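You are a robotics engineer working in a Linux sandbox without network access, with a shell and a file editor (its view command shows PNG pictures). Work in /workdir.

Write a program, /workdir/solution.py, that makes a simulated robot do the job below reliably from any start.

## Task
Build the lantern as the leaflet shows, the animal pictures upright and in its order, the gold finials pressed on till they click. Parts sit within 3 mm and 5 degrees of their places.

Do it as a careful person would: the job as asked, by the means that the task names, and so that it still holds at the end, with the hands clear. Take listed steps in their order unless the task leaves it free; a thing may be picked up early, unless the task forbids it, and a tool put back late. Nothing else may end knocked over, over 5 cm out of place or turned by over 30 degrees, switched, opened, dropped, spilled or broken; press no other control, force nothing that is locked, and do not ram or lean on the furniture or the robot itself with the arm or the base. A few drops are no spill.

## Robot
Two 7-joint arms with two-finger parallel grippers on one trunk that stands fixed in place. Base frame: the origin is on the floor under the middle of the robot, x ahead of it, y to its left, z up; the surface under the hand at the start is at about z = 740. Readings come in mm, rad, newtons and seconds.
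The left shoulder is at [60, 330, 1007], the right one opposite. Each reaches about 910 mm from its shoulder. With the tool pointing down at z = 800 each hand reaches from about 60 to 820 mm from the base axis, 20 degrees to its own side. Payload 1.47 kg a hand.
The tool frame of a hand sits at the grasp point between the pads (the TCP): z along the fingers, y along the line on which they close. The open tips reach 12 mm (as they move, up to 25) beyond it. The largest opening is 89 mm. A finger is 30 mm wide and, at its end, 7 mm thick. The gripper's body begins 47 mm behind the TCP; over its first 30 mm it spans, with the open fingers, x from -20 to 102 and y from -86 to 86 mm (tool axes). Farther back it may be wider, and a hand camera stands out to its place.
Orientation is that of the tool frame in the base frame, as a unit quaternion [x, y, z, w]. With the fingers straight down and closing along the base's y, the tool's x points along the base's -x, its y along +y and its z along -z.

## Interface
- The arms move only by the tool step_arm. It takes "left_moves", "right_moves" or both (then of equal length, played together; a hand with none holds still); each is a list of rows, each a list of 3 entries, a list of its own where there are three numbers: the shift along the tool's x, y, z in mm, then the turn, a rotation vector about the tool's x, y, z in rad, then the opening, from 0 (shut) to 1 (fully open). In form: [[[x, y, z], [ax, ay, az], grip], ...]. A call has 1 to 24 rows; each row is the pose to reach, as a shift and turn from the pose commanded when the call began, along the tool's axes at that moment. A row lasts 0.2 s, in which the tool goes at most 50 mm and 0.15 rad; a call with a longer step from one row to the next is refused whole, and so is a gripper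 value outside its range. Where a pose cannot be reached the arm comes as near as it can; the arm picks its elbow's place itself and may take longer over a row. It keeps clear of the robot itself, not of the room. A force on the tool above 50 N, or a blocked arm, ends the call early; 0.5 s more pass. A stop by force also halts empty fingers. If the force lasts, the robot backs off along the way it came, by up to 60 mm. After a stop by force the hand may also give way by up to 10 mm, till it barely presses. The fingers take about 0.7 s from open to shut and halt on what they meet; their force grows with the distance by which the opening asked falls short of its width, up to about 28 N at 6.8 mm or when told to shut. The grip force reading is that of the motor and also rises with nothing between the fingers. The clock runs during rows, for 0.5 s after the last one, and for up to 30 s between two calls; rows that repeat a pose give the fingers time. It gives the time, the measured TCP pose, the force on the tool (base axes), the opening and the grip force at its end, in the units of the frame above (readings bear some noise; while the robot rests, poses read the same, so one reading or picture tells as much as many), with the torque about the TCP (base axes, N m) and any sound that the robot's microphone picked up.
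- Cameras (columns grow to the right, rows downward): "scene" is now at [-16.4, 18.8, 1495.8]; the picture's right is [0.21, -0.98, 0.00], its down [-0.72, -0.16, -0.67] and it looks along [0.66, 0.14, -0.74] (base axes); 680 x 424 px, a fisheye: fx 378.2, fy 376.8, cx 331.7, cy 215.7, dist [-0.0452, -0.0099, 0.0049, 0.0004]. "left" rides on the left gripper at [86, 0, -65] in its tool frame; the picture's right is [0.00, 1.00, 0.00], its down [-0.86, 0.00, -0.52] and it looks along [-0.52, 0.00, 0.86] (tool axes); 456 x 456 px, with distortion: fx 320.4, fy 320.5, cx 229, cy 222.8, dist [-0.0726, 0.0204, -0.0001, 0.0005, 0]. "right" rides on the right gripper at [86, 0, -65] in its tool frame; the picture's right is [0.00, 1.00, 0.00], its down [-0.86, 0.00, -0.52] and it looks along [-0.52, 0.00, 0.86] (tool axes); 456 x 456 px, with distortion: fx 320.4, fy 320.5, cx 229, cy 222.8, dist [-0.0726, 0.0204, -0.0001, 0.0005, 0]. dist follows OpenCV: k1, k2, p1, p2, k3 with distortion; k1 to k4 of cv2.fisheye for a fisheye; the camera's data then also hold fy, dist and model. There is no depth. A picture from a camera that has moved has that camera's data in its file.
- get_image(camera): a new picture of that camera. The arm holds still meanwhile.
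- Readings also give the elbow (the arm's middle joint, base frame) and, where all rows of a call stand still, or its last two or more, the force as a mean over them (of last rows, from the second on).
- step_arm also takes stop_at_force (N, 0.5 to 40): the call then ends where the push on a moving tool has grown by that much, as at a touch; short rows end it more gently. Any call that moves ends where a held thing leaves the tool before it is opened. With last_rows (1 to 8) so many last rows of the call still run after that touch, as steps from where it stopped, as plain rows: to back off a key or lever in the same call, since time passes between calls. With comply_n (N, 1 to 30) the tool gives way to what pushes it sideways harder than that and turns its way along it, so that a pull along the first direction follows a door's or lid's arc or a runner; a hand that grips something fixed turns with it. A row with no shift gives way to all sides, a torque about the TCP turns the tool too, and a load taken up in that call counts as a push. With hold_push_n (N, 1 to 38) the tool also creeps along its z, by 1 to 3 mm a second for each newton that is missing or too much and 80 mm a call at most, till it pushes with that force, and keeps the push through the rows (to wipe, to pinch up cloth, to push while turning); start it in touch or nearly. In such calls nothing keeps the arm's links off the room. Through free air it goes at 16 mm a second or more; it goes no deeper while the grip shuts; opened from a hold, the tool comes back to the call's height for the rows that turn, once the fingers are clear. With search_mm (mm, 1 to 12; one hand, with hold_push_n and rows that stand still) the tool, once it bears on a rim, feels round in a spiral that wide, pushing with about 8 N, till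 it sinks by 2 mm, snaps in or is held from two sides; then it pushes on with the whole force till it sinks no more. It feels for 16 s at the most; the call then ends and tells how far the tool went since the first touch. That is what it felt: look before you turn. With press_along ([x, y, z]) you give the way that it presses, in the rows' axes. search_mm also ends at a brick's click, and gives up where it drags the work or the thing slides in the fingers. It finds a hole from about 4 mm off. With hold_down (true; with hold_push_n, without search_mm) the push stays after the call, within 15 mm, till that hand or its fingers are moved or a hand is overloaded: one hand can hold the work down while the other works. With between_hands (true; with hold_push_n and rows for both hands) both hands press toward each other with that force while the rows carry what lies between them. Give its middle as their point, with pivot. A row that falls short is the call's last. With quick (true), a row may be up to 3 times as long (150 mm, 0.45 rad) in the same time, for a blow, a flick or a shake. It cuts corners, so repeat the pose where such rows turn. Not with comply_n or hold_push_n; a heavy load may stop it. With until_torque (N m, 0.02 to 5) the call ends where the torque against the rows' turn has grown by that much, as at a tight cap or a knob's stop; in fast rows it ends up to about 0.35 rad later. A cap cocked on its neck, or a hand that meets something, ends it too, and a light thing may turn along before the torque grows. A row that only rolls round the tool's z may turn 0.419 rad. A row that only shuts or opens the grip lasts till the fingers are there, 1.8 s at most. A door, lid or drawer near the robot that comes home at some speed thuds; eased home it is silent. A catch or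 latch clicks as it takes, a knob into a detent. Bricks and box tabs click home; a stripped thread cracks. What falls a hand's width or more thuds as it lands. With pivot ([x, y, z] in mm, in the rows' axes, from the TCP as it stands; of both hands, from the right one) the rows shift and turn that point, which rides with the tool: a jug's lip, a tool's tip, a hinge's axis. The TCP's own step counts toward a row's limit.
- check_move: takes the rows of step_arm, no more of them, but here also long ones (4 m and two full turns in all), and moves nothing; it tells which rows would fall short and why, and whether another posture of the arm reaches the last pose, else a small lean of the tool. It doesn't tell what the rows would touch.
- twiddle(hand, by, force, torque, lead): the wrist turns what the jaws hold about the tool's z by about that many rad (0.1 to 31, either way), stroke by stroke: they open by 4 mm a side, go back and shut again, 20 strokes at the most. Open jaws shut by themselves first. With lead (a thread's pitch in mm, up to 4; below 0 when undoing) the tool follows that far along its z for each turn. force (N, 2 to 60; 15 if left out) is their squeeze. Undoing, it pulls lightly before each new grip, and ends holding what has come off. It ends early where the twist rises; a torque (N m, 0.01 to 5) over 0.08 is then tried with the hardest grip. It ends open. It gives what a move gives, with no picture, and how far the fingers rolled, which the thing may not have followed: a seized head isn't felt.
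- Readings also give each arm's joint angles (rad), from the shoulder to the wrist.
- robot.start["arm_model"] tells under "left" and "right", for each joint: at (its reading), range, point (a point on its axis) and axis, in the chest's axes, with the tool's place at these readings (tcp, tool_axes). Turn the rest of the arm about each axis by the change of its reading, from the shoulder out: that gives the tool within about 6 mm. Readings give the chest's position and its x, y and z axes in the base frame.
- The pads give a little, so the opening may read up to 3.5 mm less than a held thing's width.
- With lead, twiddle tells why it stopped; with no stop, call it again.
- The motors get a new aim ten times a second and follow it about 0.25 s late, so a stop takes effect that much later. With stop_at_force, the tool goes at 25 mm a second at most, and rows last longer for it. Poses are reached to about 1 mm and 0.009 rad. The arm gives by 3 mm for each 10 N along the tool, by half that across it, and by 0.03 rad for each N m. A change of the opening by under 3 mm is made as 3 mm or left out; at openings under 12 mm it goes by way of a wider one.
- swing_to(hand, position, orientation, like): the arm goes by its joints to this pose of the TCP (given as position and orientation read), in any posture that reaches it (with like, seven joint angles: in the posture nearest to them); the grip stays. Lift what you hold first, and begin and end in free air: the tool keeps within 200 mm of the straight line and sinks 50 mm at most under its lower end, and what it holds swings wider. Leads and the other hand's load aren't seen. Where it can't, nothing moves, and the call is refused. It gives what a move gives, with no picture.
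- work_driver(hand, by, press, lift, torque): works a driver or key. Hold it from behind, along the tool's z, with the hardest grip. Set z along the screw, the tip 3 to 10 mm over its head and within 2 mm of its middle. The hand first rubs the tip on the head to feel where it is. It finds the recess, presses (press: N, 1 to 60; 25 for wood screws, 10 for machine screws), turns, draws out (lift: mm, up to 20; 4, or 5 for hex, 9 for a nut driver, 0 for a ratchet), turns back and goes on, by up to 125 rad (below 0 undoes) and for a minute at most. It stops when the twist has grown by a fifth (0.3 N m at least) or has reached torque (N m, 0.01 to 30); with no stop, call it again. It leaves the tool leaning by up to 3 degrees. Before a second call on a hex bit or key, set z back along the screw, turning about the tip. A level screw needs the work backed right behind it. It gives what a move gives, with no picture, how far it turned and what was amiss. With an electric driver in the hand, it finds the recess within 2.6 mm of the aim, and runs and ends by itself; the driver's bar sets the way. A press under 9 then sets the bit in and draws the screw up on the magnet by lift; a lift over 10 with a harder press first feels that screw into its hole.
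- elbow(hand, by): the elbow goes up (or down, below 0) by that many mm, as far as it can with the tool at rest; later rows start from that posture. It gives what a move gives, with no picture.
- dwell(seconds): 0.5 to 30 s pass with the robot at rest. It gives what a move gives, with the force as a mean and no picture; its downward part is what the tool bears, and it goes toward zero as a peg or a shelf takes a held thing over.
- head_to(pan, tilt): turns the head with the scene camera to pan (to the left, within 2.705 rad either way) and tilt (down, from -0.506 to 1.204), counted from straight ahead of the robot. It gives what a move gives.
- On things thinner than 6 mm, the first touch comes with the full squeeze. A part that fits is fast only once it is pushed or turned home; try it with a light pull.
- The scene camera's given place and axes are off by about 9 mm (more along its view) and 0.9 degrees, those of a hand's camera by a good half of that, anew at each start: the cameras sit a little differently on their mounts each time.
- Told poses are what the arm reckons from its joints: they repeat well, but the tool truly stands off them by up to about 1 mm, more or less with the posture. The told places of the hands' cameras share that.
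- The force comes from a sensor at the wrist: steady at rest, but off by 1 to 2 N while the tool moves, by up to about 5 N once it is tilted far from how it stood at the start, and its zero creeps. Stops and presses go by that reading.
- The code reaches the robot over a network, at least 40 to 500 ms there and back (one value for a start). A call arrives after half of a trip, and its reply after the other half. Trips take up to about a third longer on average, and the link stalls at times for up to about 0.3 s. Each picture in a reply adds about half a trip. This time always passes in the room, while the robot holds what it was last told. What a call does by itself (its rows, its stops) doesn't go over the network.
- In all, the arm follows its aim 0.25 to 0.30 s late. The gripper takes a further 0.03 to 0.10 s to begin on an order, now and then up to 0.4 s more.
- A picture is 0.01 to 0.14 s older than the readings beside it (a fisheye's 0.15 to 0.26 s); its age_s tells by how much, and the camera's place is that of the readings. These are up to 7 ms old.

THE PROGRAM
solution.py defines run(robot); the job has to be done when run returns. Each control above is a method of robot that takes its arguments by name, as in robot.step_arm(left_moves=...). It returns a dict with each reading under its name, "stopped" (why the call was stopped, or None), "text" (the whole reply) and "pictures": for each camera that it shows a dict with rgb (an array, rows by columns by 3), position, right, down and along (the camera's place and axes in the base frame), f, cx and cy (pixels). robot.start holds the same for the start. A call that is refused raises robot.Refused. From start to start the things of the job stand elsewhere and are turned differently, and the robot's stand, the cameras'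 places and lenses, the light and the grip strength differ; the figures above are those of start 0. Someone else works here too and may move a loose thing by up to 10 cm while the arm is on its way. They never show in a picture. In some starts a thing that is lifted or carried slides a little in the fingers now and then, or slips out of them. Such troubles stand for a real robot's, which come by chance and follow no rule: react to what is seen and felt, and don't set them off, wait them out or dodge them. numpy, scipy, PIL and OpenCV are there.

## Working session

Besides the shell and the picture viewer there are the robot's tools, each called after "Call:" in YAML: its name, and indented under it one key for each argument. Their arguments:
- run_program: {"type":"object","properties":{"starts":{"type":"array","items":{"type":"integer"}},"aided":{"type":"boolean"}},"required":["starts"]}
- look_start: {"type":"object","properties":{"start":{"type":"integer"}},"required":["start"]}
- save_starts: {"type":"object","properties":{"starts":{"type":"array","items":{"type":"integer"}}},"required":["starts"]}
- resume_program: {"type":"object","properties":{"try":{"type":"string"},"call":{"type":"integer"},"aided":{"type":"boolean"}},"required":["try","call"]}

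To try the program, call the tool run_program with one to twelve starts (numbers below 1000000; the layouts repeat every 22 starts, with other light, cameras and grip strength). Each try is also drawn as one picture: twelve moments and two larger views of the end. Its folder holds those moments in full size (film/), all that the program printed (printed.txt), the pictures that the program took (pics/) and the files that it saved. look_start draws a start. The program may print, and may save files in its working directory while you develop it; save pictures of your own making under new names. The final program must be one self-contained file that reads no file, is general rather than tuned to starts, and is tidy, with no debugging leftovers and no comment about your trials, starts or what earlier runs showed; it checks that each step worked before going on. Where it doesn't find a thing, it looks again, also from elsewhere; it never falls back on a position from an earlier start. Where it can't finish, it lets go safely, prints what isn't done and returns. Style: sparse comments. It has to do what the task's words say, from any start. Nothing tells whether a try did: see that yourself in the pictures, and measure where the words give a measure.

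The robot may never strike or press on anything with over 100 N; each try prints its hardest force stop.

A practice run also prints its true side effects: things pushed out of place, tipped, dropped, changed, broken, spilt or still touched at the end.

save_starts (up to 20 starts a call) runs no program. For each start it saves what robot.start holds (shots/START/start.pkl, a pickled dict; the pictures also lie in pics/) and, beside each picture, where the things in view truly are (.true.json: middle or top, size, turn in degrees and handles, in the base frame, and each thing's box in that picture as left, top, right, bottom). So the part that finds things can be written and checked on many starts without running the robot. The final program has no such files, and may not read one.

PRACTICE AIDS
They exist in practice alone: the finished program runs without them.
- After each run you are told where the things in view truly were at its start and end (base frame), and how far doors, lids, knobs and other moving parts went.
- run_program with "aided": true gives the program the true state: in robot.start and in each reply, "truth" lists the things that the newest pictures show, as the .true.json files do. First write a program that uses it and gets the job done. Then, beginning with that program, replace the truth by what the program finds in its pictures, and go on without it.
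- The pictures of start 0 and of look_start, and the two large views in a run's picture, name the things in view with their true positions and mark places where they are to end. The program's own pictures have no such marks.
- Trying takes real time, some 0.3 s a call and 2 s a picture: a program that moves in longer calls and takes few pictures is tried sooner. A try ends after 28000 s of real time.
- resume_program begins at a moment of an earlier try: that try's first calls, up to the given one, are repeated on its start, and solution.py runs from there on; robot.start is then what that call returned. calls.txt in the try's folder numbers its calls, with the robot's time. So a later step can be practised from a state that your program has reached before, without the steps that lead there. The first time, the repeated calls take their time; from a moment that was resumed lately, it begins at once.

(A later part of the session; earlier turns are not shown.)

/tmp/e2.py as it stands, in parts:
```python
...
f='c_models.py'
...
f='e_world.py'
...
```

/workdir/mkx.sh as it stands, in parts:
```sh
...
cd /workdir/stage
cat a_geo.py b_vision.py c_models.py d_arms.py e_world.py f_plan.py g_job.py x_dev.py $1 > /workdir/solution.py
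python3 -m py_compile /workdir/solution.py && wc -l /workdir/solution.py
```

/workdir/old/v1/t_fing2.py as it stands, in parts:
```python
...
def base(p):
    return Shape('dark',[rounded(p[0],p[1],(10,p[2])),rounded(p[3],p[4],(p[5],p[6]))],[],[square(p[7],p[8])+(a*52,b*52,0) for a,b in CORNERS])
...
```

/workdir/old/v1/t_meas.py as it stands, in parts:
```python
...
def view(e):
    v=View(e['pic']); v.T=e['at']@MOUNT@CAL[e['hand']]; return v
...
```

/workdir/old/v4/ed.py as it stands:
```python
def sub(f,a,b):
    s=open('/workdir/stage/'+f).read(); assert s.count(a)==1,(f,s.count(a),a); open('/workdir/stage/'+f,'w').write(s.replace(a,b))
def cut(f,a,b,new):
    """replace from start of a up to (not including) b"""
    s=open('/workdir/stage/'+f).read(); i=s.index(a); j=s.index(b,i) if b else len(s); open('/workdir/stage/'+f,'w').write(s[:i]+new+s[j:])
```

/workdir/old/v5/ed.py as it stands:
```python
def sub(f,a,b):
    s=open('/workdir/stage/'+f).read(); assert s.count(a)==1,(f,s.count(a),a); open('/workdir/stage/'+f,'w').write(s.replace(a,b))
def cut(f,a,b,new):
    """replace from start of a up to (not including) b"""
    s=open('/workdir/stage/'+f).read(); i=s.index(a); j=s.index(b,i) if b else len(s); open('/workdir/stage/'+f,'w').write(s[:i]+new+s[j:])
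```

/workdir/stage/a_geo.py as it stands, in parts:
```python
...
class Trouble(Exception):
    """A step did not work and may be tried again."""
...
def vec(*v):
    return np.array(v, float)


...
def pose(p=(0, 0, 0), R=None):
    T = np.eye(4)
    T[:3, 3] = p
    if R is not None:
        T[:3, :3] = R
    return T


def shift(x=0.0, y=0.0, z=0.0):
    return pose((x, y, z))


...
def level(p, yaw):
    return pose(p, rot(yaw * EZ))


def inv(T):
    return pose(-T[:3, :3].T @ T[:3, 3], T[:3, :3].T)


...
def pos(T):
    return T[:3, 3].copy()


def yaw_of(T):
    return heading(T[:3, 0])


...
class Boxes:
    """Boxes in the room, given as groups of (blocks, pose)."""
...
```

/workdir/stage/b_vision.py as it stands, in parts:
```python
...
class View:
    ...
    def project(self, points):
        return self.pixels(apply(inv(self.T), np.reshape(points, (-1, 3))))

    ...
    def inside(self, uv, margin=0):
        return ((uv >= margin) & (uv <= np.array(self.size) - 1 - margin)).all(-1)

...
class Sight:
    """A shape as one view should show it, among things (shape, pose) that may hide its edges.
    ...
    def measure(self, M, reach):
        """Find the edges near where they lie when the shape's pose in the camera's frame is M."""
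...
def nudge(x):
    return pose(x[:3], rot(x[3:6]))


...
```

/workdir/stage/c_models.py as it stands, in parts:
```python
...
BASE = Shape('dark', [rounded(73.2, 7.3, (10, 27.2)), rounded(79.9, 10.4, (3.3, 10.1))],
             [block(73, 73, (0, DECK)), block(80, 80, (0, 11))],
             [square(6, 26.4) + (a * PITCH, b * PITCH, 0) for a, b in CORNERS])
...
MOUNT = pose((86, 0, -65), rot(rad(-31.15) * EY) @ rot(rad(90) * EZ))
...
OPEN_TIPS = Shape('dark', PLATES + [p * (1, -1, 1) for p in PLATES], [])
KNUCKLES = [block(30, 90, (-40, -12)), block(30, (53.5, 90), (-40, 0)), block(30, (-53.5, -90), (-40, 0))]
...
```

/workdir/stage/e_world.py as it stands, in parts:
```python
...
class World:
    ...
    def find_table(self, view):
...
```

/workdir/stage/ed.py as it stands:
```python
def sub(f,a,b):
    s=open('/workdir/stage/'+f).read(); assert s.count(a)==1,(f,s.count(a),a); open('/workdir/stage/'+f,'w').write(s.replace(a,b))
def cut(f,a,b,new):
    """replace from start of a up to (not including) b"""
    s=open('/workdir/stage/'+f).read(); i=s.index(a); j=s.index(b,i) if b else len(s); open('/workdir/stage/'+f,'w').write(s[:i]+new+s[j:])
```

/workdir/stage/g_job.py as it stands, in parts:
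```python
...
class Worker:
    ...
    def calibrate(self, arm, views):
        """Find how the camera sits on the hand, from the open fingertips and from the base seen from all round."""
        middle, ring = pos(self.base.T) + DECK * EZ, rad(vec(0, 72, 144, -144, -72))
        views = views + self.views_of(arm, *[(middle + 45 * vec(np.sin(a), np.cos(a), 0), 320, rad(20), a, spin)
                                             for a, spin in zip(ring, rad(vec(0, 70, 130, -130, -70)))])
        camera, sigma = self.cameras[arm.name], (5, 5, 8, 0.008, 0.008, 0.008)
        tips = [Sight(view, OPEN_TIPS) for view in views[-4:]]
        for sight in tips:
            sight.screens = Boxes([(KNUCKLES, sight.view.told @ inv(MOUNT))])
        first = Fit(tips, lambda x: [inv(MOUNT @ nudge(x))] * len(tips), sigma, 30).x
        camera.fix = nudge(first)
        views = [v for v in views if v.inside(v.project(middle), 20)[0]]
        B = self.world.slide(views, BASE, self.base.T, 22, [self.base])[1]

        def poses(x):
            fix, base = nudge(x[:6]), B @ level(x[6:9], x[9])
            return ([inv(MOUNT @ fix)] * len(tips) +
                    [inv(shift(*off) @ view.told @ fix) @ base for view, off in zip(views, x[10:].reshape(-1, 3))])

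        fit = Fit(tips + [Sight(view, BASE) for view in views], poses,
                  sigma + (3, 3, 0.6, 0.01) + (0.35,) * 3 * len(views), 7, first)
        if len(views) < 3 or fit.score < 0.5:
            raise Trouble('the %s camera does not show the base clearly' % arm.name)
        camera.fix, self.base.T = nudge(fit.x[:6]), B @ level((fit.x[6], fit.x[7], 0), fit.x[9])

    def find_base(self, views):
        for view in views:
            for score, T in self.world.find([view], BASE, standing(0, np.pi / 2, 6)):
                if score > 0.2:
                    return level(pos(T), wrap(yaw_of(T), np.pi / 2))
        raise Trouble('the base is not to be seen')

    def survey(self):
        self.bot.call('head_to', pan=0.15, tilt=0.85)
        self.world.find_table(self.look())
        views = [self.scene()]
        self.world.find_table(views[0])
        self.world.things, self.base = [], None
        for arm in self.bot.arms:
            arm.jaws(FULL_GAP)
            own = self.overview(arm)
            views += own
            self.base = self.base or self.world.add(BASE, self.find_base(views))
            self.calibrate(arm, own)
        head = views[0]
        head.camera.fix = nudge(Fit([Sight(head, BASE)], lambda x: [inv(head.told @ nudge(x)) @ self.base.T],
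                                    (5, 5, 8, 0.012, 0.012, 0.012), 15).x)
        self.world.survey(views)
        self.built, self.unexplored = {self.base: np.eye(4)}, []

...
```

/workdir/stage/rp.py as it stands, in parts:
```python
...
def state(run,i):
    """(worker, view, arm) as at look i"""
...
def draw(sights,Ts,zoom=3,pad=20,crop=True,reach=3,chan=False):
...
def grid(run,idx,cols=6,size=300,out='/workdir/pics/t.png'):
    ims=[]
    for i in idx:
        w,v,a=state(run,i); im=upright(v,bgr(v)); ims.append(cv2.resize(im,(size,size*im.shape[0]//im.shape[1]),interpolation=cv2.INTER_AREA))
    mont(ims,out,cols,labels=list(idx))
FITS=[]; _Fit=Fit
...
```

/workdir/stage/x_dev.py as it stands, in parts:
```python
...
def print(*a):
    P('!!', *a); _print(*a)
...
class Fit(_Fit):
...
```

```bash
cd /workdir && grep -H "CAL \|FIT slide\|FIT calibrate" runs/03[378]*/log.txt | sed 's/runs.//; s/.log.txt//; s/spread.*base/base/' | cut -c1-130 | grep -v 4417 | paste - - | sed 's/FIT slide BASE//; s/deg.*\t[^ ]* / /' | cut -c1-170
```

```text
033_start2204:  0.54 1244 moved [-10.2  -6.6   0. ]  CAL left 0.99 2378 [-4.8  3.3 -5.9] [0.42, 0.47, -0.58] base [539.8 199.9] z 0.23 yaw 0.01 swell -0.05
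033_start2204:  0.99 1800 moved [-0.1 -0.   0. ]  CAL right 0.99 1946 [ 2.8  4.5 -0.8] [-0.03, -0.25, -0.33] base [539.7 199.9] z -0.06 yaw -0.00 swell -0.01
033_start2205:  0.62 1472 moved [-6.3 -2.8  0. ]  CAL left 1.00 2590 [-6.2  0.2  7.5] [-0.34, -0.01, -0.08] base [540.   49.8] z 0.02 yaw 0.02 swell 0.06
033_start2205:  0.42 769 moved [-0.6 -1.2  0. ]  CAL right 0.94 1907 [-2.2 -3.6 -0.4] [0.26, -0.18, 0.15] base [539.   50.5] z -0.38 yaw 0.07 swell -0.05
033_start2206:  0.54 1251 moved [21.9 -2.6  0. ]  CAL left 1.00 2474 [-3.2  1.1 -0.8] [-0.2, 0.63, 0.04] base [540.3 149.3] z 0.37 yaw -0.03 swell 0.09
033_start2206:  0.71 1279 moved [-0.2  1.1  0. ]  CAL right 0.98 1917 [-0.1  4.9  4.8] [0.24, 0.28, 0.06] base [540.2 149.8] z -0.04 yaw -0.07 swell 0.08
033_start2207:  0.97 2190 moved [-10.4 -10.2   0. ]  CAL left 0.99 2420 [ 3.2 -2.3 -3.2] [-0.08, -0.17, -0.52] base [539.6 149.8] z 0.33 yaw -0.01 swell -0.08
033_start2207:  0.52 918 moved [2.  0.5 0. ]  CAL right 0.98 1854 [ 1.3 -0.9 -5. ] [-0.52, -0.13, -0.39] base [540.5 149.6] z 0.21 yaw -0.02 swell 0.12
033_start2208:  0.62 1462 moved [-2.2 11.2  0. ]  CAL left 0.99 2486 [-6.1  3.8  2.1] [0.5, 0.27, 0.13] base [539.8 150.3] z 0.34 yaw 0.04 swell 0.07
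033_start2208:  0.69 1230 moved [-0.5 -0.9  0. ]  CAL right 0.98 1936 [-0.1 -3.4  0.2] [0.16, -0.02, 0.44] base [538.  149.7] z -0.24 yaw 0.03 swell -0.03
033_start2210:  0.61 1434 moved [-2.5 -0.6  0. ]  CAL left 1.00 2509 [-0.4  0.5 -1.3] [-0.44, 0.61, 0.07] base [540.  200.3] z -0.19 yaw -0.02 swell 0.09
033_start2210:  0.76 1450 moved [ 0.9 -0.5  0. ]  CAL right 0.98 2072 [-3.9 -1.8  5.4] [-0.25, -0.11, 0.4] base [540.2 199.5] z 0.10 yaw 0.02 swell 0.03
037_start4409:  0.90 2021 moved [ -3.1 -10.3   0. ]  CAL left 0.98 2297 [ 2.   3.9 -6.3] [-0.18, -0.07, 0.33] base [590.9 149.4] z 0.14 yaw -0.07 swell 0.02
037_start4409:  0.79 1389 moved [-1.7  0.   0. ]  CAL right 0.98 1882 [ -1.6  -1.3 -10.2] [0.23, 0.08, -0.0] base [589.7 150.1] z 0.06 yaw -0.06 swell 0.00
037_start4411:  0.92 2124 moved [16.7  8.4  0. ]  CAL left 1.00 2452 [-0.7  2.6 -0.8] [-0.25, -0.07, 0.08] base [590.  150.9] z 0.27 yaw 0.10 swell 0.03
037_start4411:  0.58 1046 moved [-0.2 -1.1  0. ]  CAL right 0.98 1957 [-0.   0.8 -1.4] [0.19, 0.5, 0.37] base [589.7 150. ] z 0.21 yaw 0.07 swell 0.02
037_start4414:  0.71 1689 moved [17.4  4.8  0. ]  CAL left 0.99 2564 [-4.4 -0.5  3.7] [-0.31, -0.09, -0.52] base [591.4 149.9] z 0.59 yaw 0.11 swell 0.04
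037_start4414:  0.58 1054 moved [-3.4 -1.4  0. ]  CAL right 0.99 1899 [-2.5  5.4 -2.1] [0.48, 0.42, 0.56] base [589.8 149.8] z -0.22 yaw 0.05 swell 0.01
037_start4415:  0.82 1844 moved [0.7 1.6 0. ]  CAL left 0.99 2393 [ 1.2 -2.2 -8.5] [-0.27, 0.13, 0.09] base [590.   99.7] z 0.29 yaw -0.04 swell -0.03
037_start4415:  0.51 898 moved [-1.2 -2.3  0. ]  CAL right 0.98 1858 [-3.8  3.6  0.2] [0.58, 0.37, 0.08] base [589.9  99.7] z 0.13 yaw 0.01 swell 0.06
037_start4416:  0.92 2101 moved [-10.7 -12.    0. ]  CAL left 1.00 2473 [2.2 0.5 1. ] [-0.16, -0.15, -0.37] base [540.8 100.1] z 0.53 yaw 0.06 swell 0.07
037_start4416:  0.50 856 moved [-0.9  2.   0. ]  CAL right 0.98 1889 [-2.8 -1.8 -4.9] [-0.03, 0.6, -0.14] base [540.7 101.2] z 0.81 yaw -0.03 swell 0.07
037_start4419:  0.34 805 moved [-6.4 10.9  0. ]  CAL left 1.00 2554 [-2.5  0.6  3.9] [-0.59, 0.34, 0.31] base [540.   49.4] z 0.36 yaw -0.04 swell 0.14
037_start4419:  0.55 963 moved [1.3 0.4 0. ]  CAL right 0.97 1860 [-0.7 -1.6 -6.8] [-0.4, 0.27, 0.15] base [539.9  49.6] z -0.23 yaw -0.04 swell 0.03
038_start4400:  0.54 1281 moved [ -5.3 -13.9   0. ]  CAL left 0.99 2554 [0.2 1.4 8.1] [0.53, -0.73, 0.24] base [540.3 199.8] z 0.29 yaw -0.00 swell 0.01
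038_start4400:  0.63 1157 moved [-2.  1.  0.]  CAL right 0.99 1966 [-4.  -2.3 -8.4] [-0.24, 0.3, -0.03] base [539.6 200.4] z 0.23 yaw 0.09 swell 0.04
038_start4412:  0.76 1742 moved [-12.7  -1.2   0. ]  CAL left 0.99 2479 [3.4 2.7 0.9] [0.22, -0.03, 0.21] base [540.2 149.8] z 0.26 yaw 0.02 swell 0.01
038_start4412:  0.23 421 moved [ 3.6 -2.9  0. ]  CAL right 0.69 1304 [ 0.3 -7.2 -9. ] [0.12, 0.24, -0.41] base [542.4 148.4] z -0.74 yaw 0.03 swell -0.15
038_start4413:  0.99 2162 moved [ 10.8 -15.9   0. ]  CAL left 0.99 2315 [-1.4  5.9 -5.5] [-0.17, 0.22, -0.07] base [540.  199.8] z 0.47 yaw 0.03 swell -0.04
038_start4413:  0.47 857 moved [-1.3 -1.4  0. ]  CAL right 0.97 2030 [-0.  -0.1  6.1] [0.19, 0.76, -0.15] base [539.9 200. ] z -0.10 yaw 0.06 swell 0.01
038_start4418:  0.42 941 moved [-15.7  -4.4   0. ]  CAL left 0.98 2281 [ 1.  -3.3  3.2] [0.16, -0.34, -0.31] base [538.8  99.7] z 0.29 yaw -0.09 swell 0.01
038_start4418:  0.64 1142 moved [ 1.5 -0.   0. ]  CAL right 0.96 1920 [-0.7 -1.6 -0.5] [0.2, 0.4, 0.15] base [540.3 100.2] z 0.49 yaw 0.11 swell 0.05
038_start4420:  0.84 1940 moved [-9.8 -5.5  0. ]  CAL left 1.00 2468 [-2.2  6.2  3.2] [-0.05, -0.37, -0.4] base [541.5 100. ] z 0.46 yaw -0.05 swell 0.08
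038_start4420:  0.23 404 moved [-1.5 -4.3  0. ]  CAL right 0.83 1533 [-0.7 -2.4  0.3] [0.16, 0.81, -1.3] base [540.2  97.5] z 0.11 yaw 1.56 swell -0.00
038_start4421:  0.40 969 moved [-14.   -9.4   0. ]  CAL left 0.73 1870 [ 2.6  3.7 15.4] [0.62, 0.11, 0.41] base [538.7 147.8] z 0.34 yaw -0.26 swell 0.07
038_start4421:  0.78 1406 moved [0.8 2.  0. ]  CAL right 0.99 1994 [-0.7  3.8  7.3] [0.15, 0.05, -0.77] base [539.7 150.2] z 0.08 yaw 0.03 swell 0.04
038_start6611:  0.75 1793 moved [-7.2 -9.5  0. ]  CAL left 0.99 2566 [-1.3  1.   4.2] [0.02, -0.29, 0.42] base [590.6 151.1] z -0.08 yaw 0.09 swell 0.07
038_start6611:  0.83 1605 moved [-0.1 -1.3  0. ]  CAL right 0.98 2069 [ 2.8 -0.3 -5. ] [0.09, -0.33, -0.18] base [590.1 150.1] z 0.52 yaw -0.05 swell 0.06
```

```bash
cd /workdir/stage && python3 -c "
from rp import *
grid('038_start4421', list(range(2,11))+[18,19,22,23,26,27], cols=5, size=270)"
```

```text
(no output)
```

View /workdir/pics/t.png

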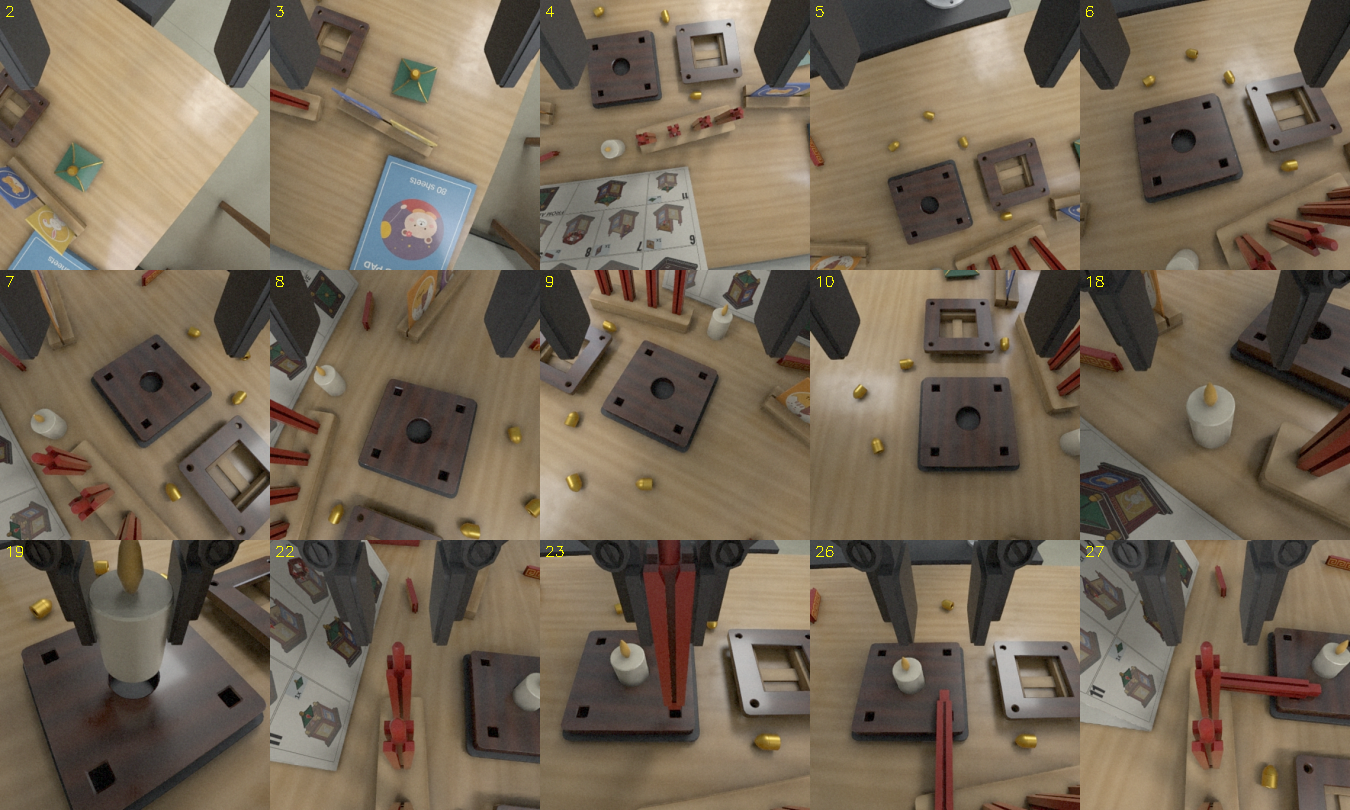

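```bash
cd /workdir/stage && cat > t22.py <<'EOF'
from rp import *
import re,time
def cases(pat):
    for d in sorted(glob.glob('/workdir/runs/'+pat)):
        run=d.split('/')[-1]; idx=[]; n=0
        for l in open(d+'/log.txt'):
            w=l.split()
            if w[:1]==['look'] and w[2]!='scene': idx.append(int(w[1]))
            if w[:1]==['CAL']:
                yield run,w[1],idx; idx=[]; n+=1
                if n==2 or float(w[2])<0.5: break
def setup(run,name,idx,off=(0,0)):
    w,v,arm=state(run,idx[-1]); cam=v.camera; cam.fix=np.eye(4); w.cameras[name]=cam
    views=[state(run,i)[1] for i in idx]
    for u in views: u.camera=cam
    w.base.T=shift(*off)@w.base.T
    w.views_of=lambda *a: []
    return w,arm,views,cam
if __name__=='__main__':
  for run,name,idx in cases(sys.argv[1]):
    if len(sys.argv)>2 and run[-4:] not in sys.argv[2:]: continue
    w,arm,views,cam=setup(run,name,idx); del FITS[:]; t=time.time()
    try: w.calibrate(arm,views); ok=''
    except Trouble as e: ok='FAIL'
    print(run,name,ok,' '.join('%.2f'%f.score for f in FITS),'|',FITS[0].x[:3],np.degrees(FITS[0].x[3:6]),'|',FITS[-1].x[:3],np.degrees(FITS[-1].x[3:6]),pos(w.base.T)[:2],'%.2f'%np.degrees(yaw_of(w.base.T)),'%.0fs'%(time.time()-t),flush=True)
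EOF
python3 t22.py '038*'
```

```text
038_start4400 left  0.94 0.54 0.99 | [-1.3  0.6  8.3] [ 0.  -0.   0.1] | [0.2 1.4 8.1] [ 0.5 -0.7  0.2] [540.3 199.8] -0.00 1s
038_start4400 right  0.95 0.63 0.99 | [-3.1 -1.8 -8.6] [ 0.  -0.1  0. ] | [-4.  -2.3 -8.4] [-0.2  0.3 -0. ] [539.6 200.4] 0.09 1s
038_start4412 left  0.99 0.76 0.99 | [3.1 2.4 1. ] [0.  0.2 0.2] | [3.4 2.7 0.9] [ 0.2 -0.   0.2] [540.2 149.8] 0.02 1s
038_start4412 right  0.17 0.23 0.69 | [-1.3 -1.8  0.4] [0.  0.2 0.9] | [ 0.3 -7.2 -9. ] [ 0.1  0.2 -0.4] [542.4 148.4] 0.03 1s
038_start4413 left  0.99 0.99 0.99 | [-1.4  6.  -5.7] [-0.1  0.2 -0. ] | [-1.4  5.9 -5.5] [-0.2  0.2 -0.1] [540.  199.8] 0.03 2s
038_start4413 right  0.82 0.47 0.97 | [ 1.5 -0.4  6.2] [0. 0. 0.] | [-0.  -0.1  6.1] [ 0.2  0.8 -0.1] [539.9 200. ] 0.06 1s
038_start4417 left FAIL 0.11 0.17 0.35 | [ 1.3  0.1 -2.8] [-0.  0. -0.] | [-2.4 -2.5  4.2] [ 0.1 -0.4  0.1] [502.6  50.2] 0.04 2s
038_start4418 left  0.16 0.42 0.98 | [ 0.9 -0.2 -2.6] [-0.   0.   0.1] | [ 1.  -3.3  3.2] [ 0.2 -0.3 -0.3] [538.8  99.7] -0.09 2s
038_start4418 right  0.79 0.64 0.96 | [ 0.1 -1.9 -0.5] [0.  0.1 0.2] | [-0.7 -1.6 -0.5] [0.2 0.4 0.1] [540.3 100.2] 0.11 1s
038_start4420 left  0.98 0.84 1.00 | [-2.5  6.2  3.2] [-0.1 -0.2 -0.4] | [-2.2  6.2  3.2] [-0.  -0.4 -0.4] [541.5 100. ] -0.05 2s
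038_start4420 right  0.16 0.23 0.83 | [-3.1  0.1 -2.2] [-0.  -0.   0.2] | [-0.7 -2.4  0.3] [ 0.2  0.8 -1.3] [540.2  97.5] 1.56 1s
038_start4421 left  0.23 0.40 0.73 | [ 5.1  4.1 14.9] [-0.   0.1 -0.1] | [ 2.6  3.7 15.4] [0.6 0.1 0.4] [538.7 147.8] -0.26 2s
038_start4421 right  0.94 0.78 0.99 | [-0.3  3.4  7.4] [-0.  -0.2 -0.7] | [-0.7  3.8  7.3] [ 0.2  0.  -0.8] [539.7 150.2] 0.03 1s
038_start6611 left  0.97 0.75 0.99 | [-2.   0.9  4.2] [-0.   0.   0.4] | [-1.3  1.   4.2] [ 0.  -0.3  0.4] [590.6 151.1] 0.09 2s
038_start6611 right  0.93 0.83 0.98 | [ 2.2 -0.4 -5. ] [ 0.  -0.1 -0.2] | [ 2.8 -0.3 -5. ] [ 0.1 -0.3 -0.2] [590.1 150.1] -0.05 1s
```

```bash
cd /workdir/stage && cat > /tmp/e1.py <<'EOF'
from ed import *
cut('g_job.py', "        first = Fit(tips, lambda x", "    def find_base(", '''        first = max((Fit(tips, lambda x: [inv(MOUNT @ nudge(x))] * len(tips), sigma, 10, vec(*start))
                     for start in product((-5, 0, 5), (-5, 0, 5), (-8, 0, 8))), key=lambda fit: fit.score).x
        camera.fix = nudge(first)
        views = [v for v in views if v.inside(v.project(middle), 20)[0]]
        starts = [shift(x, y) @ self.base.T for x, y in product((-30, 0, 30), repeat=2)]
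        B = self.world.fit(views, BASE, starts, pose(middle), (10, 10, 0, 0, 0, 0.2), 22, [self.base])[1]

        def poses(x):
            fix, base = nudge(x[:6]), B @ level(x[6:9], x[9])
            return ([inv(MOUNT @ fix)] * len(tips) +
                    [inv(shift(*off) @ view.told @ fix) @ base for view, off in zip(views, x[10:].reshape(-1, 3))])

        for reach in (15, 7, 5):
            fit = Fit(tips + [Sight(view, BASE) for view in views], poses,
                      sigma + (3, 3, 0.6, 0.01) + (0.35,) * 3 * len(views), reach, first)
            first = fit.x
        if len(views) < 3 or fit.score < 0.7:
            raise Trouble('the %s camera does not show the base clearly' % arm.name)
        camera.fix, self.base.T = nudge(fit.x[:6]), B @ level((fit.x[6], fit.x[7], 0), fit.x[9])

''')
sub('g_job.py', """        head.camera.fix = nudge(Fit([Sight(head, BASE)], lambda x: [inv(head.told @ nudge(x)) @ self.base.T],
                                    (5, 5, 8, 0.012, 0.012, 0.012), 15).x)
""", """        head.camera.fix = nudge(Fit([Sight(head, BASE)], lambda x: [inv(head.told @ nudge(x)) @ self.base.T],
                                    (5, 5, 8, 0.012, 0.012, 0.012), 22).x)
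        self.world.find_table(head)
""")
EOF
PYTHONPATH=. python3 /tmp/e1.py; cat > t23.py <<'EOF'
from t22 import *
for run,name,idx in cases(sys.argv[1]):
    w,arm,views,cam=setup(run,name,idx); del FITS[:]; t=time.time()
    try: w.calibrate(arm,views); ok=''
    except Trouble as e: ok='FAIL'
    tips=sorted(f.score for f in FITS[:27]); base=sorted(f.score for f in FITS[27:36])
    print(run[9:],name[0],ok,'tips %.2f n%d base %.2f n%d'%(tips[-1],sum(s>tips[-1]-0.1 for s in tips),base[-1],sum(s>base[-1]-0.05 for s in base)),' '.join('%.2f'%f.score for f in FITS[36:]),'|',FITS[-1].x[:3],np.degrees(FITS[-1].x[3:6]),pos(w.base.T)[:2],'%.2f'%np.degrees(yaw_of(w.base.T)),'%.0fs'%(time.time()-t),flush=True)
EOF
(python3 t23.py '038*' > /tmp/a.txt &  python3 t23.py '03[237]*' > /tmp/b.txt; wait); cat /tmp/a.txt; awk '{print $1,$2,$3,$4,$5,$6,$7,$8,$9,$10,$11}' /tmp/b.txt | paste - -
```

```text
4400 l  tips 0.95 n3 base 0.53 n2 0.99 0.99 0.99 | [0.2 1.4 8.1] [ 0.5 -0.7  0.2] [540.3 199.8] -0.00 16s
4400 r  tips 0.95 n4 base 0.64 n1 0.99 0.99 0.99 | [-4.  -2.3 -8.4] [-0.2  0.3 -0. ] [539.6 200.4] 0.09 11s
4412 l  tips 0.99 n3 base 0.76 n3 0.99 0.99 0.99 | [3.4 2.7 0.9] [ 0.2 -0.   0.2] [540.2 149.8] 0.02 12s
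4412 r  tips 0.25 n10 base 0.22 n7 0.73 0.99 0.99 | [  1.5  -7.3 -11.8] [ 0.5  0.2 -0.3] [541.  150.5] -0.02 13s
4413 l  tips 0.99 n2 base 0.99 n4 0.99 0.99 0.99 | [-1.4  5.9 -5.5] [-0.2  0.2 -0.1] [540.  199.8] 0.03 15s
4413 r  tips 0.82 n2 base 0.46 n1 0.97 0.97 0.97 | [-0.  -0.1  6.1] [ 0.2  0.8 -0.2] [539.9 200. ] 0.06 13s
4417 l  tips 0.14 n27 base 0.33 n2 1.00 1.00 1.00 | [-2.5 -3.   5.5] [-0.  -0.3  0.2] [540.  50.] -0.05 15s
4418 l  tips 0.23 n24 base 0.38 n4 0.96 1.00 1.00 | [ 0.9 -3.5  3.3] [ 0.1 -0.3 -0.3] [538.8  99.7] -0.08 14s
4418 r  tips 0.79 n8 base 0.64 n1 0.96 0.96 0.96 | [-0.7 -1.6 -0.5] [0.2 0.4 0.1] [540.3 100.2] 0.11 13s
4420 l  tips 0.98 n1 base 0.84 n4 1.00 1.00 1.00 | [-2.2  6.2  3.2] [-0.  -0.4 -0.4] [541.5 100. ] -0.05 17s
4420 r  tips 0.21 n20 base 0.31 n3 0.99 0.98 0.98 | [ 2.7 -4.5  1.1] [0.1 0.3 0.2] [540.2  99.8] -0.07 12s
4421 l  tips 0.37 n2 base 0.38 n4 0.94 0.96 0.99 | [-1.8 -0.6 15.1] [0.3 0.5 0.4] [540.6 149.6] -0.08 16s
4421 r  tips 0.94 n2 base 0.78 n1 0.99 0.99 0.99 | [-0.7  3.8  7.3] [ 0.2  0.  -0.8] [539.7 150.2] 0.03 10s
6611 l  tips 0.97 n1 base 0.75 n4 0.99 0.99 0.99 | [-1.3  1.   4.2] [ 0.  -0.3  0.4] [590.6 151.1] 0.09 11s
6611 r  tips 0.93 n3 base 0.82 n2 0.98 0.98 0.98 | [ 2.8 -0.3 -5. ] [ 0.1 -0.3 -0.2] [590.1 150.1] -0.05 10s
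1013 l tips 0.97 n4 base 0.69 n2 0.99 0.99 0.99	1013 r tips 0.91 n11 base 0.62 n2 0.98 0.98 0.99
1036 l tips 1.00 n4 base 0.62 n3 1.00 1.00 1.00	1036 r tips 0.95 n9 base 0.97 n1 0.97 0.97 0.97
1059 l tips 0.98 n11 base 0.54 n4 1.00 1.00 1.00	1059 r tips 0.90 n4 base 0.65 n2 0.99 0.99 0.99
1082 l tips 0.94 n3 base 0.64 n4 0.99 0.99 0.99	2204 l tips 0.95 n4 base 0.59 n4 0.99 0.99 0.99
2204 r tips 0.94 n2 base 0.99 n1 0.99 0.99 0.99	2205 l tips 1.00 n4 base 0.62 n2 1.00 1.00 1.00
2205 r tips 0.83 n2 base 0.43 n1 0.97 0.97 0.97	2206 l tips 0.97 n10 base 0.54 n4 1.00 1.00 1.00
2206 r tips 0.92 n3 base 0.70 n1 0.98 0.98 0.98	2207 l tips 0.94 n5 base 0.97 n4 0.99 0.99 0.99
2207 r tips 0.84 n3 base 0.52 n2 0.98 0.98 0.98	2208 l tips 0.96 n3 base 0.62 n2 0.99 0.99 0.99
2208 r tips 0.81 n1 base 0.81 n2 0.98 0.98 0.98	2210 l tips 0.98 n8 base 0.61 n2 1.00 1.00 1.00
2210 r tips 0.88 n3 base 0.76 n2 0.98 0.98 0.98	4409 l tips 0.97 n2 base 0.90 n2 0.97 0.98 0.98
4409 r tips 0.91 n3 base 0.80 n1 0.98 0.98 0.98	4411 l tips 0.96 n8 base 0.93 n4 1.00 1.00 1.00
4411 r tips 0.88 n8 base 0.57 n1 0.98 0.98 0.98	4414 l tips 0.93 n2 base 0.72 n3 0.99 0.99 0.99
4414 r tips 0.93 n2 base 0.58 n1 0.99 0.99 0.99	4415 l tips 0.99 n2 base 0.82 n2 0.99 0.99 0.99
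4415 r tips 0.93 n4 base 0.51 n2 0.98 0.98 0.98	4416 l tips 0.98 n10 base 0.92 n4 1.00 1.00 1.00
4416 r tips 0.85 n10 base 0.50 n1 0.98 0.98 0.98	4419 l tips 1.00 n2 base 0.34 n4 1.00 1.00 1.00
4419 r tips 0.97 n4 base 0.57 n2 0.97 0.97 0.97	
```

```bash
cd /workdir/stage && cat > t24.py <<'EOF'
from t22 import *
ims=[]
for run,name,idx in cases('038*'):
    if (run[-4:],name) not in (('4417','left'),('4420','right')): continue
    w,arm,views,cam=setup(run,name,idx); del FITS[:]
    w.calibrate(arm,views); x=FITS[-1].x[:6]
    tips=[Sight(view, OPEN_TIPS) for view in views[-4:]]
    for sight in tips: sight.screens = Boxes([(KNUCKLES, sight.view.told @ inv(MOUNT))])
    sigma=(5,5,8,0.008,0.008,0.008)
    for reach in (2,3,5,7,10):
        f=Fit(tips, lambda x: [inv(MOUNT @ nudge(x))] * len(tips), sigma, reach, x); print(reach,'%.2f'%f.score,f.x[:3],np.degrees(f.x[3:]),f.swell)
    print([ '%.2f %s'%(f.score,f.x[:3]) for f in FITS[:27:5]])
    T=views[-1].told@inv(MOUNT)
    ims.append(draw([tips[-1]],[T],zoom=2,chan=True)); 
cv2.imwrite('/workdir/pics/t.png',np.vstack([cv2.copyMakeBorder(i,0,4,0,max(j.shape[1] for j in ims)-i.shape[1],0) for i in ims]))
EOF
python3 t24.py
```

```text
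2 0.98 [-3.2 -3.1  5.7] [ 0.  -0.   0.1] 0.15969736988350666
3 0.98 [-3.2 -3.1  5.7] [ 0.  -0.   0.1] 0.15969736988350666
5 0.98 [-3.2 -3.1  5.7] [ 0.1 -0.   0.1] 0.15705690972625616
7 0.98 [-3.2 -3.1  5.7] [ 0.  -0.   0.1] 0.1557247521859619
10 0.98 [-3.2 -3.1  5.7] [ 0.  -0.   0.1] 0.15456520645181526
['0.12 [ 1.8  0.5 -1.5]', '0.12 [ 1.8  0.5 -1.5]', '0.14 [ 1.9  0.5 -1.6]', '0.05 [ -1.1   0.9 -10.9]', '0.14 [ 1.9  0.5 -1.6]', '0.08 [5.8 6.2 0.1]']
2 0.91 [ 3.4 -4.8  0.4] [0.1 0.1 0.2] 0.09670519902627386
3 0.91 [ 3.4 -4.8  0.4] [0.1 0.1 0.2] 0.09670519902627386
5 0.91 [ 3.4 -4.8  0.4] [0.1 0.1 0.2] 0.09626604116018998
7 0.91 [ 3.4 -4.8  0.4] [0.1 0.1 0.2] 0.09700728863920359
10 0.91 [ 3.4 -4.8  0.4] [0.1 0.1 0.2] 0.09730208165526502
['0.14 [-1.2  0.4  1.8]', '0.13 [-3.6 -1.5  3. ]', '0.12 [-1.1 -0.1  2. ]', '0.10 [-2.   4.  -5.6]', '0.12 [-1.1 -0.1  2. ]', '0.11 [6.  5.8 2.4]']
```

View /workdir/pics/t.png

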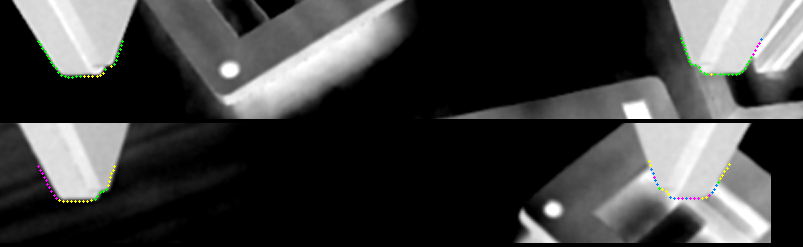

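```bash
cd /workdir/stage && cat > t24.py <<'EOF'
from t22 import *
ims=[]
for run,name,idx in cases('038*'):
    if (run[-4:],name) not in (('4417','left'),): continue
    w,arm,views,cam=setup(run,name,idx); del FITS[:]
    x=vec(-3.2,-3.1,5.7,0,0,0)
    tips=[Sight(view, OPEN_TIPS) for view in views[-4:]]
    for sight in tips: sight.screens = Boxes([(KNUCKLES, sight.view.told @ inv(MOUNT))])
    sigma=(5,5,8,0.008,0.008,0.008)
    for y in (x,vec(-5,-5,8,0,0,0),vec(-5,0,8,0,0,0)):
      for reach in (2,5,10):
        f=Fit(tips, lambda x: [inv(MOUNT @ nudge(x))] * len(tips), sigma, reach, y); print(y[:3],reach,'%.2f'%f.score,f.count,[len(s.points) for s in tips],f.x[:3],np.degrees(f.x[3:]),f.swell)
    for y in (x,vec(-5,-5,8,0,0,0),np.zeros(6)):
        tips[-1].measure(inv(MOUNT@nudge(y)),10); print(y,len(tips[-1].points),tips[-1].weight.mean())
EOF
python3 t24.py
```

```text
[-3.2 -3.1  5.7] 2 0.09 17 [49, 49, 49, 49] [ 0.   0.1 -0.3] [-0.  0.  0.] 0.000533380229345349
[-3.2 -3.1  5.7] 5 0.11 23 [51, 51, 51, 51] [ 0.2  0.6 -0.4] [-0. -0. -0.] 0.0015769750485214872
[-3.2 -3.1  5.7] 10 0.14 30 [53, 53, 53, 53] [ 1.9  0.5 -1.6] [-0.  0. -0.] -0.00012310947117768898
[-5. -5.  8.] 2 0.09 17 [49, 49, 49, 49] [ 0.   0.1 -0.3] [-0.  0.  0.] 0.000533380229345349
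[-5. -5.  8.] 5 0.11 23 [51, 51, 51, 51] [ 0.2  0.6 -0.4] [-0. -0. -0.] 0.0015769750485214872
[-5. -5.  8.] 10 0.14 30 [53, 53, 53, 53] [ 1.9  0.5 -1.6] [-0.  0. -0.] -0.00012310947117768898
[-5.  0.  8.] 2 0.07 10 [37, 37, 37, 37] [-0.5 -1.  -0.1] [ 0. -0. -0.] -0.001969949646281536
[-5.  0.  8.] 5 0.11 18 [40, 40, 40, 40] [-0.5 -0.8  0.1] [ 0.  -0.  -0.1] -0.004092697313061558
[-5.  0.  8.] 10 0.12 26 [52, 52, 52, 52] [ 1.8  0.5 -1.5] [-0.  0. -0.] -0.00036687019037601204
[-3.2 -3.1  5.7  0.   0.   0. ] 0 nan
[-5. -5.  8.  0.  0.  0.] 0 nan
[0. 0. 0. 0. 0. 0.] 46 0.24531608644109335/workdir/stage/t24.py:14: RuntimeWarning: Mean of empty slice.
  tips[-1].measure(inv(MOUNT@nudge(y)),10); print(y,len(tips[-1].points),tips[-1].weight.mean())
numpy/_core/_methods.py:144: RuntimeWarning: invalid value encountered in scalar divide
  ret = ret.dtype.type(ret / rcount)
```

```bash
cd /workdir/stage && cat > /tmp/e1.py <<'EOF'
from ed import *
cut('g_job.py', "        first = max((Fit(tips, lambda x", "        views = [v for v in views if v.inside(v.project(middle), 20)", '''
        def mounted(x):
            camera.fix = nudge(x)
            return [inv(MOUNT @ camera.fix)] * len(tips)

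        first = max((Fit(tips, mounted, sigma, reach, vec(0, 0, z)) for z, reach in product((-8, 0, 8), (15, 30))),
                    key=lambda fit: fit.score).x
        mounted(first)
''')
sub('g_job.py', """            fix, base = nudge(x[:6]), B @ level(x[6:9], x[9])
            return ([inv(MOUNT @ fix)] * len(tips) +
                    [inv(shift(*off) @ view.told @ fix) @ base for view, off in zip(views, x[10:].reshape(-1, 3))])
""", """            base, offsets = B @ level(x[6:9], x[9]), x[10:].reshape(-1, 3)
            return mounted(x) + [inv(shift(*off) @ view.T) @ base for view, off in zip(views, offsets)]
""")
EOF
PYTHONPATH=. python3 /tmp/e1.py; sed -i 's/FITS\[:27\]/FITS[:6]/; s/FITS\[27:36\]/FITS[6:15]/; s/FITS\[36:\]/FITS[15:]/' t23.py
(python3 t23.py '038*' > /tmp/a.txt &  python3 t23.py '03[237]*' > /tmp/b.txt; wait); cat /tmp/a.txt; awk '{print $1,$2,$3,$4,$5,$6,$7,$8,$9,$10,$11}' /tmp/b.txt | paste - - | awk '{print $1,$4,$5,$9,$15,$16,$20}' | paste - - -
```

```text
4400 l  tips 0.95 n4 base 0.54 n2 0.99 0.99 0.99 | [0.2 1.4 8.1] [ 0.5 -0.7  0.2] [540.3 199.8] 0.00 11s
4400 r  tips 0.95 n3 base 0.65 n1 0.99 0.99 0.99 | [-4.  -2.3 -8.4] [-0.2  0.3 -0. ] [539.6 200.4] 0.09 8s
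4412 l  tips 0.98 n4 base 0.72 n3 0.99 0.99 0.99 | [3.4 2.7 0.9] [ 0.2 -0.   0.2] [540.2 149.8] 0.02 13s
4412 r  tips 0.97 n2 base 0.57 n2 0.99 0.99 0.99 | [  1.5  -7.3 -11.8] [ 0.5  0.2 -0.3] [541.  150.5] 0.01 8s
4413 l  tips 1.00 n5 base 0.94 n4 0.99 0.99 0.99 | [-1.3  5.9 -5.5] [-0.2  0.2 -0.1] [540.  199.8] 0.03 13s
4413 r  tips 0.84 n5 base 0.47 n1 0.97 0.97 0.97 | [-0.  -0.1  6.1] [ 0.2  0.8 -0.2] [539.9 200. ] 0.06 9s
4417 l  tips 0.98 n2 base 0.82 n2 1.00 1.00 1.00 | [-2.6 -3.2  5.7] [-0.  -0.3  0.2] [540.  50.] -0.03 11s
4418 l  tips 0.96 n4 base 0.99 n2 1.00 1.00 1.00 | [ 0.2 -4.3  3.7] [ 0.  -0.2 -0.3] [538.8  99.7] -0.07 10s
4418 r  tips 0.77 n5 base 0.64 n1 0.96 0.96 0.96 | [-0.7 -1.6 -0.5] [0.2 0.4 0.1] [540.3 100.2] 0.11 10s
4420 l  tips 0.96 n3 base 0.83 n4 1.00 1.00 1.00 | [-2.2  6.2  3.2] [-0.  -0.4 -0.4] [541.5 100. ] -0.05 12s
4420 r  tips 0.91 n3 base 0.85 n2 0.98 0.98 0.98 | [ 2.8 -5.   0.5] [-0.   0.3  0.1] [540.2  99.8] 0.02 8s
4421 l  tips 0.90 n1 base 0.59 n4 0.98 0.98 0.98 | [-1.9 -0.6 15.1] [0.3 0.5 0.4] [540.6 149.6] -0.09 10s
4421 r  tips 0.95 n5 base 0.82 n1 0.99 0.99 0.99 | [-0.7  3.8  7.3] [ 0.2  0.  -0.8] [539.7 150.2] 0.03 8s
6611 l  tips 0.97 n5 base 0.75 n4 0.99 0.99 0.99 | [-1.3  1.   4.2] [ 0.  -0.3  0.4] [590.6 151.1] 0.09 10s
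6611 r  tips 0.94 n5 base 0.73 n2 0.98 0.98 0.98 | [ 2.8 -0.3 -5. ] [ 0.1 -0.3 -0.2] [590.1 150.1] -0.05 10s
1013 0.98 n5 0.99 0.92 n5 0.98	1036 0.99 n4 1.00 0.95 n5 0.97	1059 0.98 n5 1.00 0.91 n5 0.99
1082 0.94 n5 0.99 0.93 n4 0.99	2204 0.92 n4 0.99 1.00 n2 1.00	2205 0.87 n3 0.97 0.95 n6 1.00
2206 0.93 n6 0.98 0.95 n6 0.99	2207 0.84 n5 0.97 0.97 n3 0.99	2208 0.88 n5 0.98 0.99 n6 1.00
2210 0.86 n3 0.98 0.99 n5 0.98	4409 0.93 n5 0.98 0.96 n5 1.00	4411 0.90 n5 0.98 0.94 n3 0.99
4414 0.95 n4 0.99 0.99 n5 0.99	4415 0.93 n5 0.98 0.97 n5 1.00	4416 0.86 n6 0.98 1.00 n5 1.00
4419 0.97 n5 0.97   		
```

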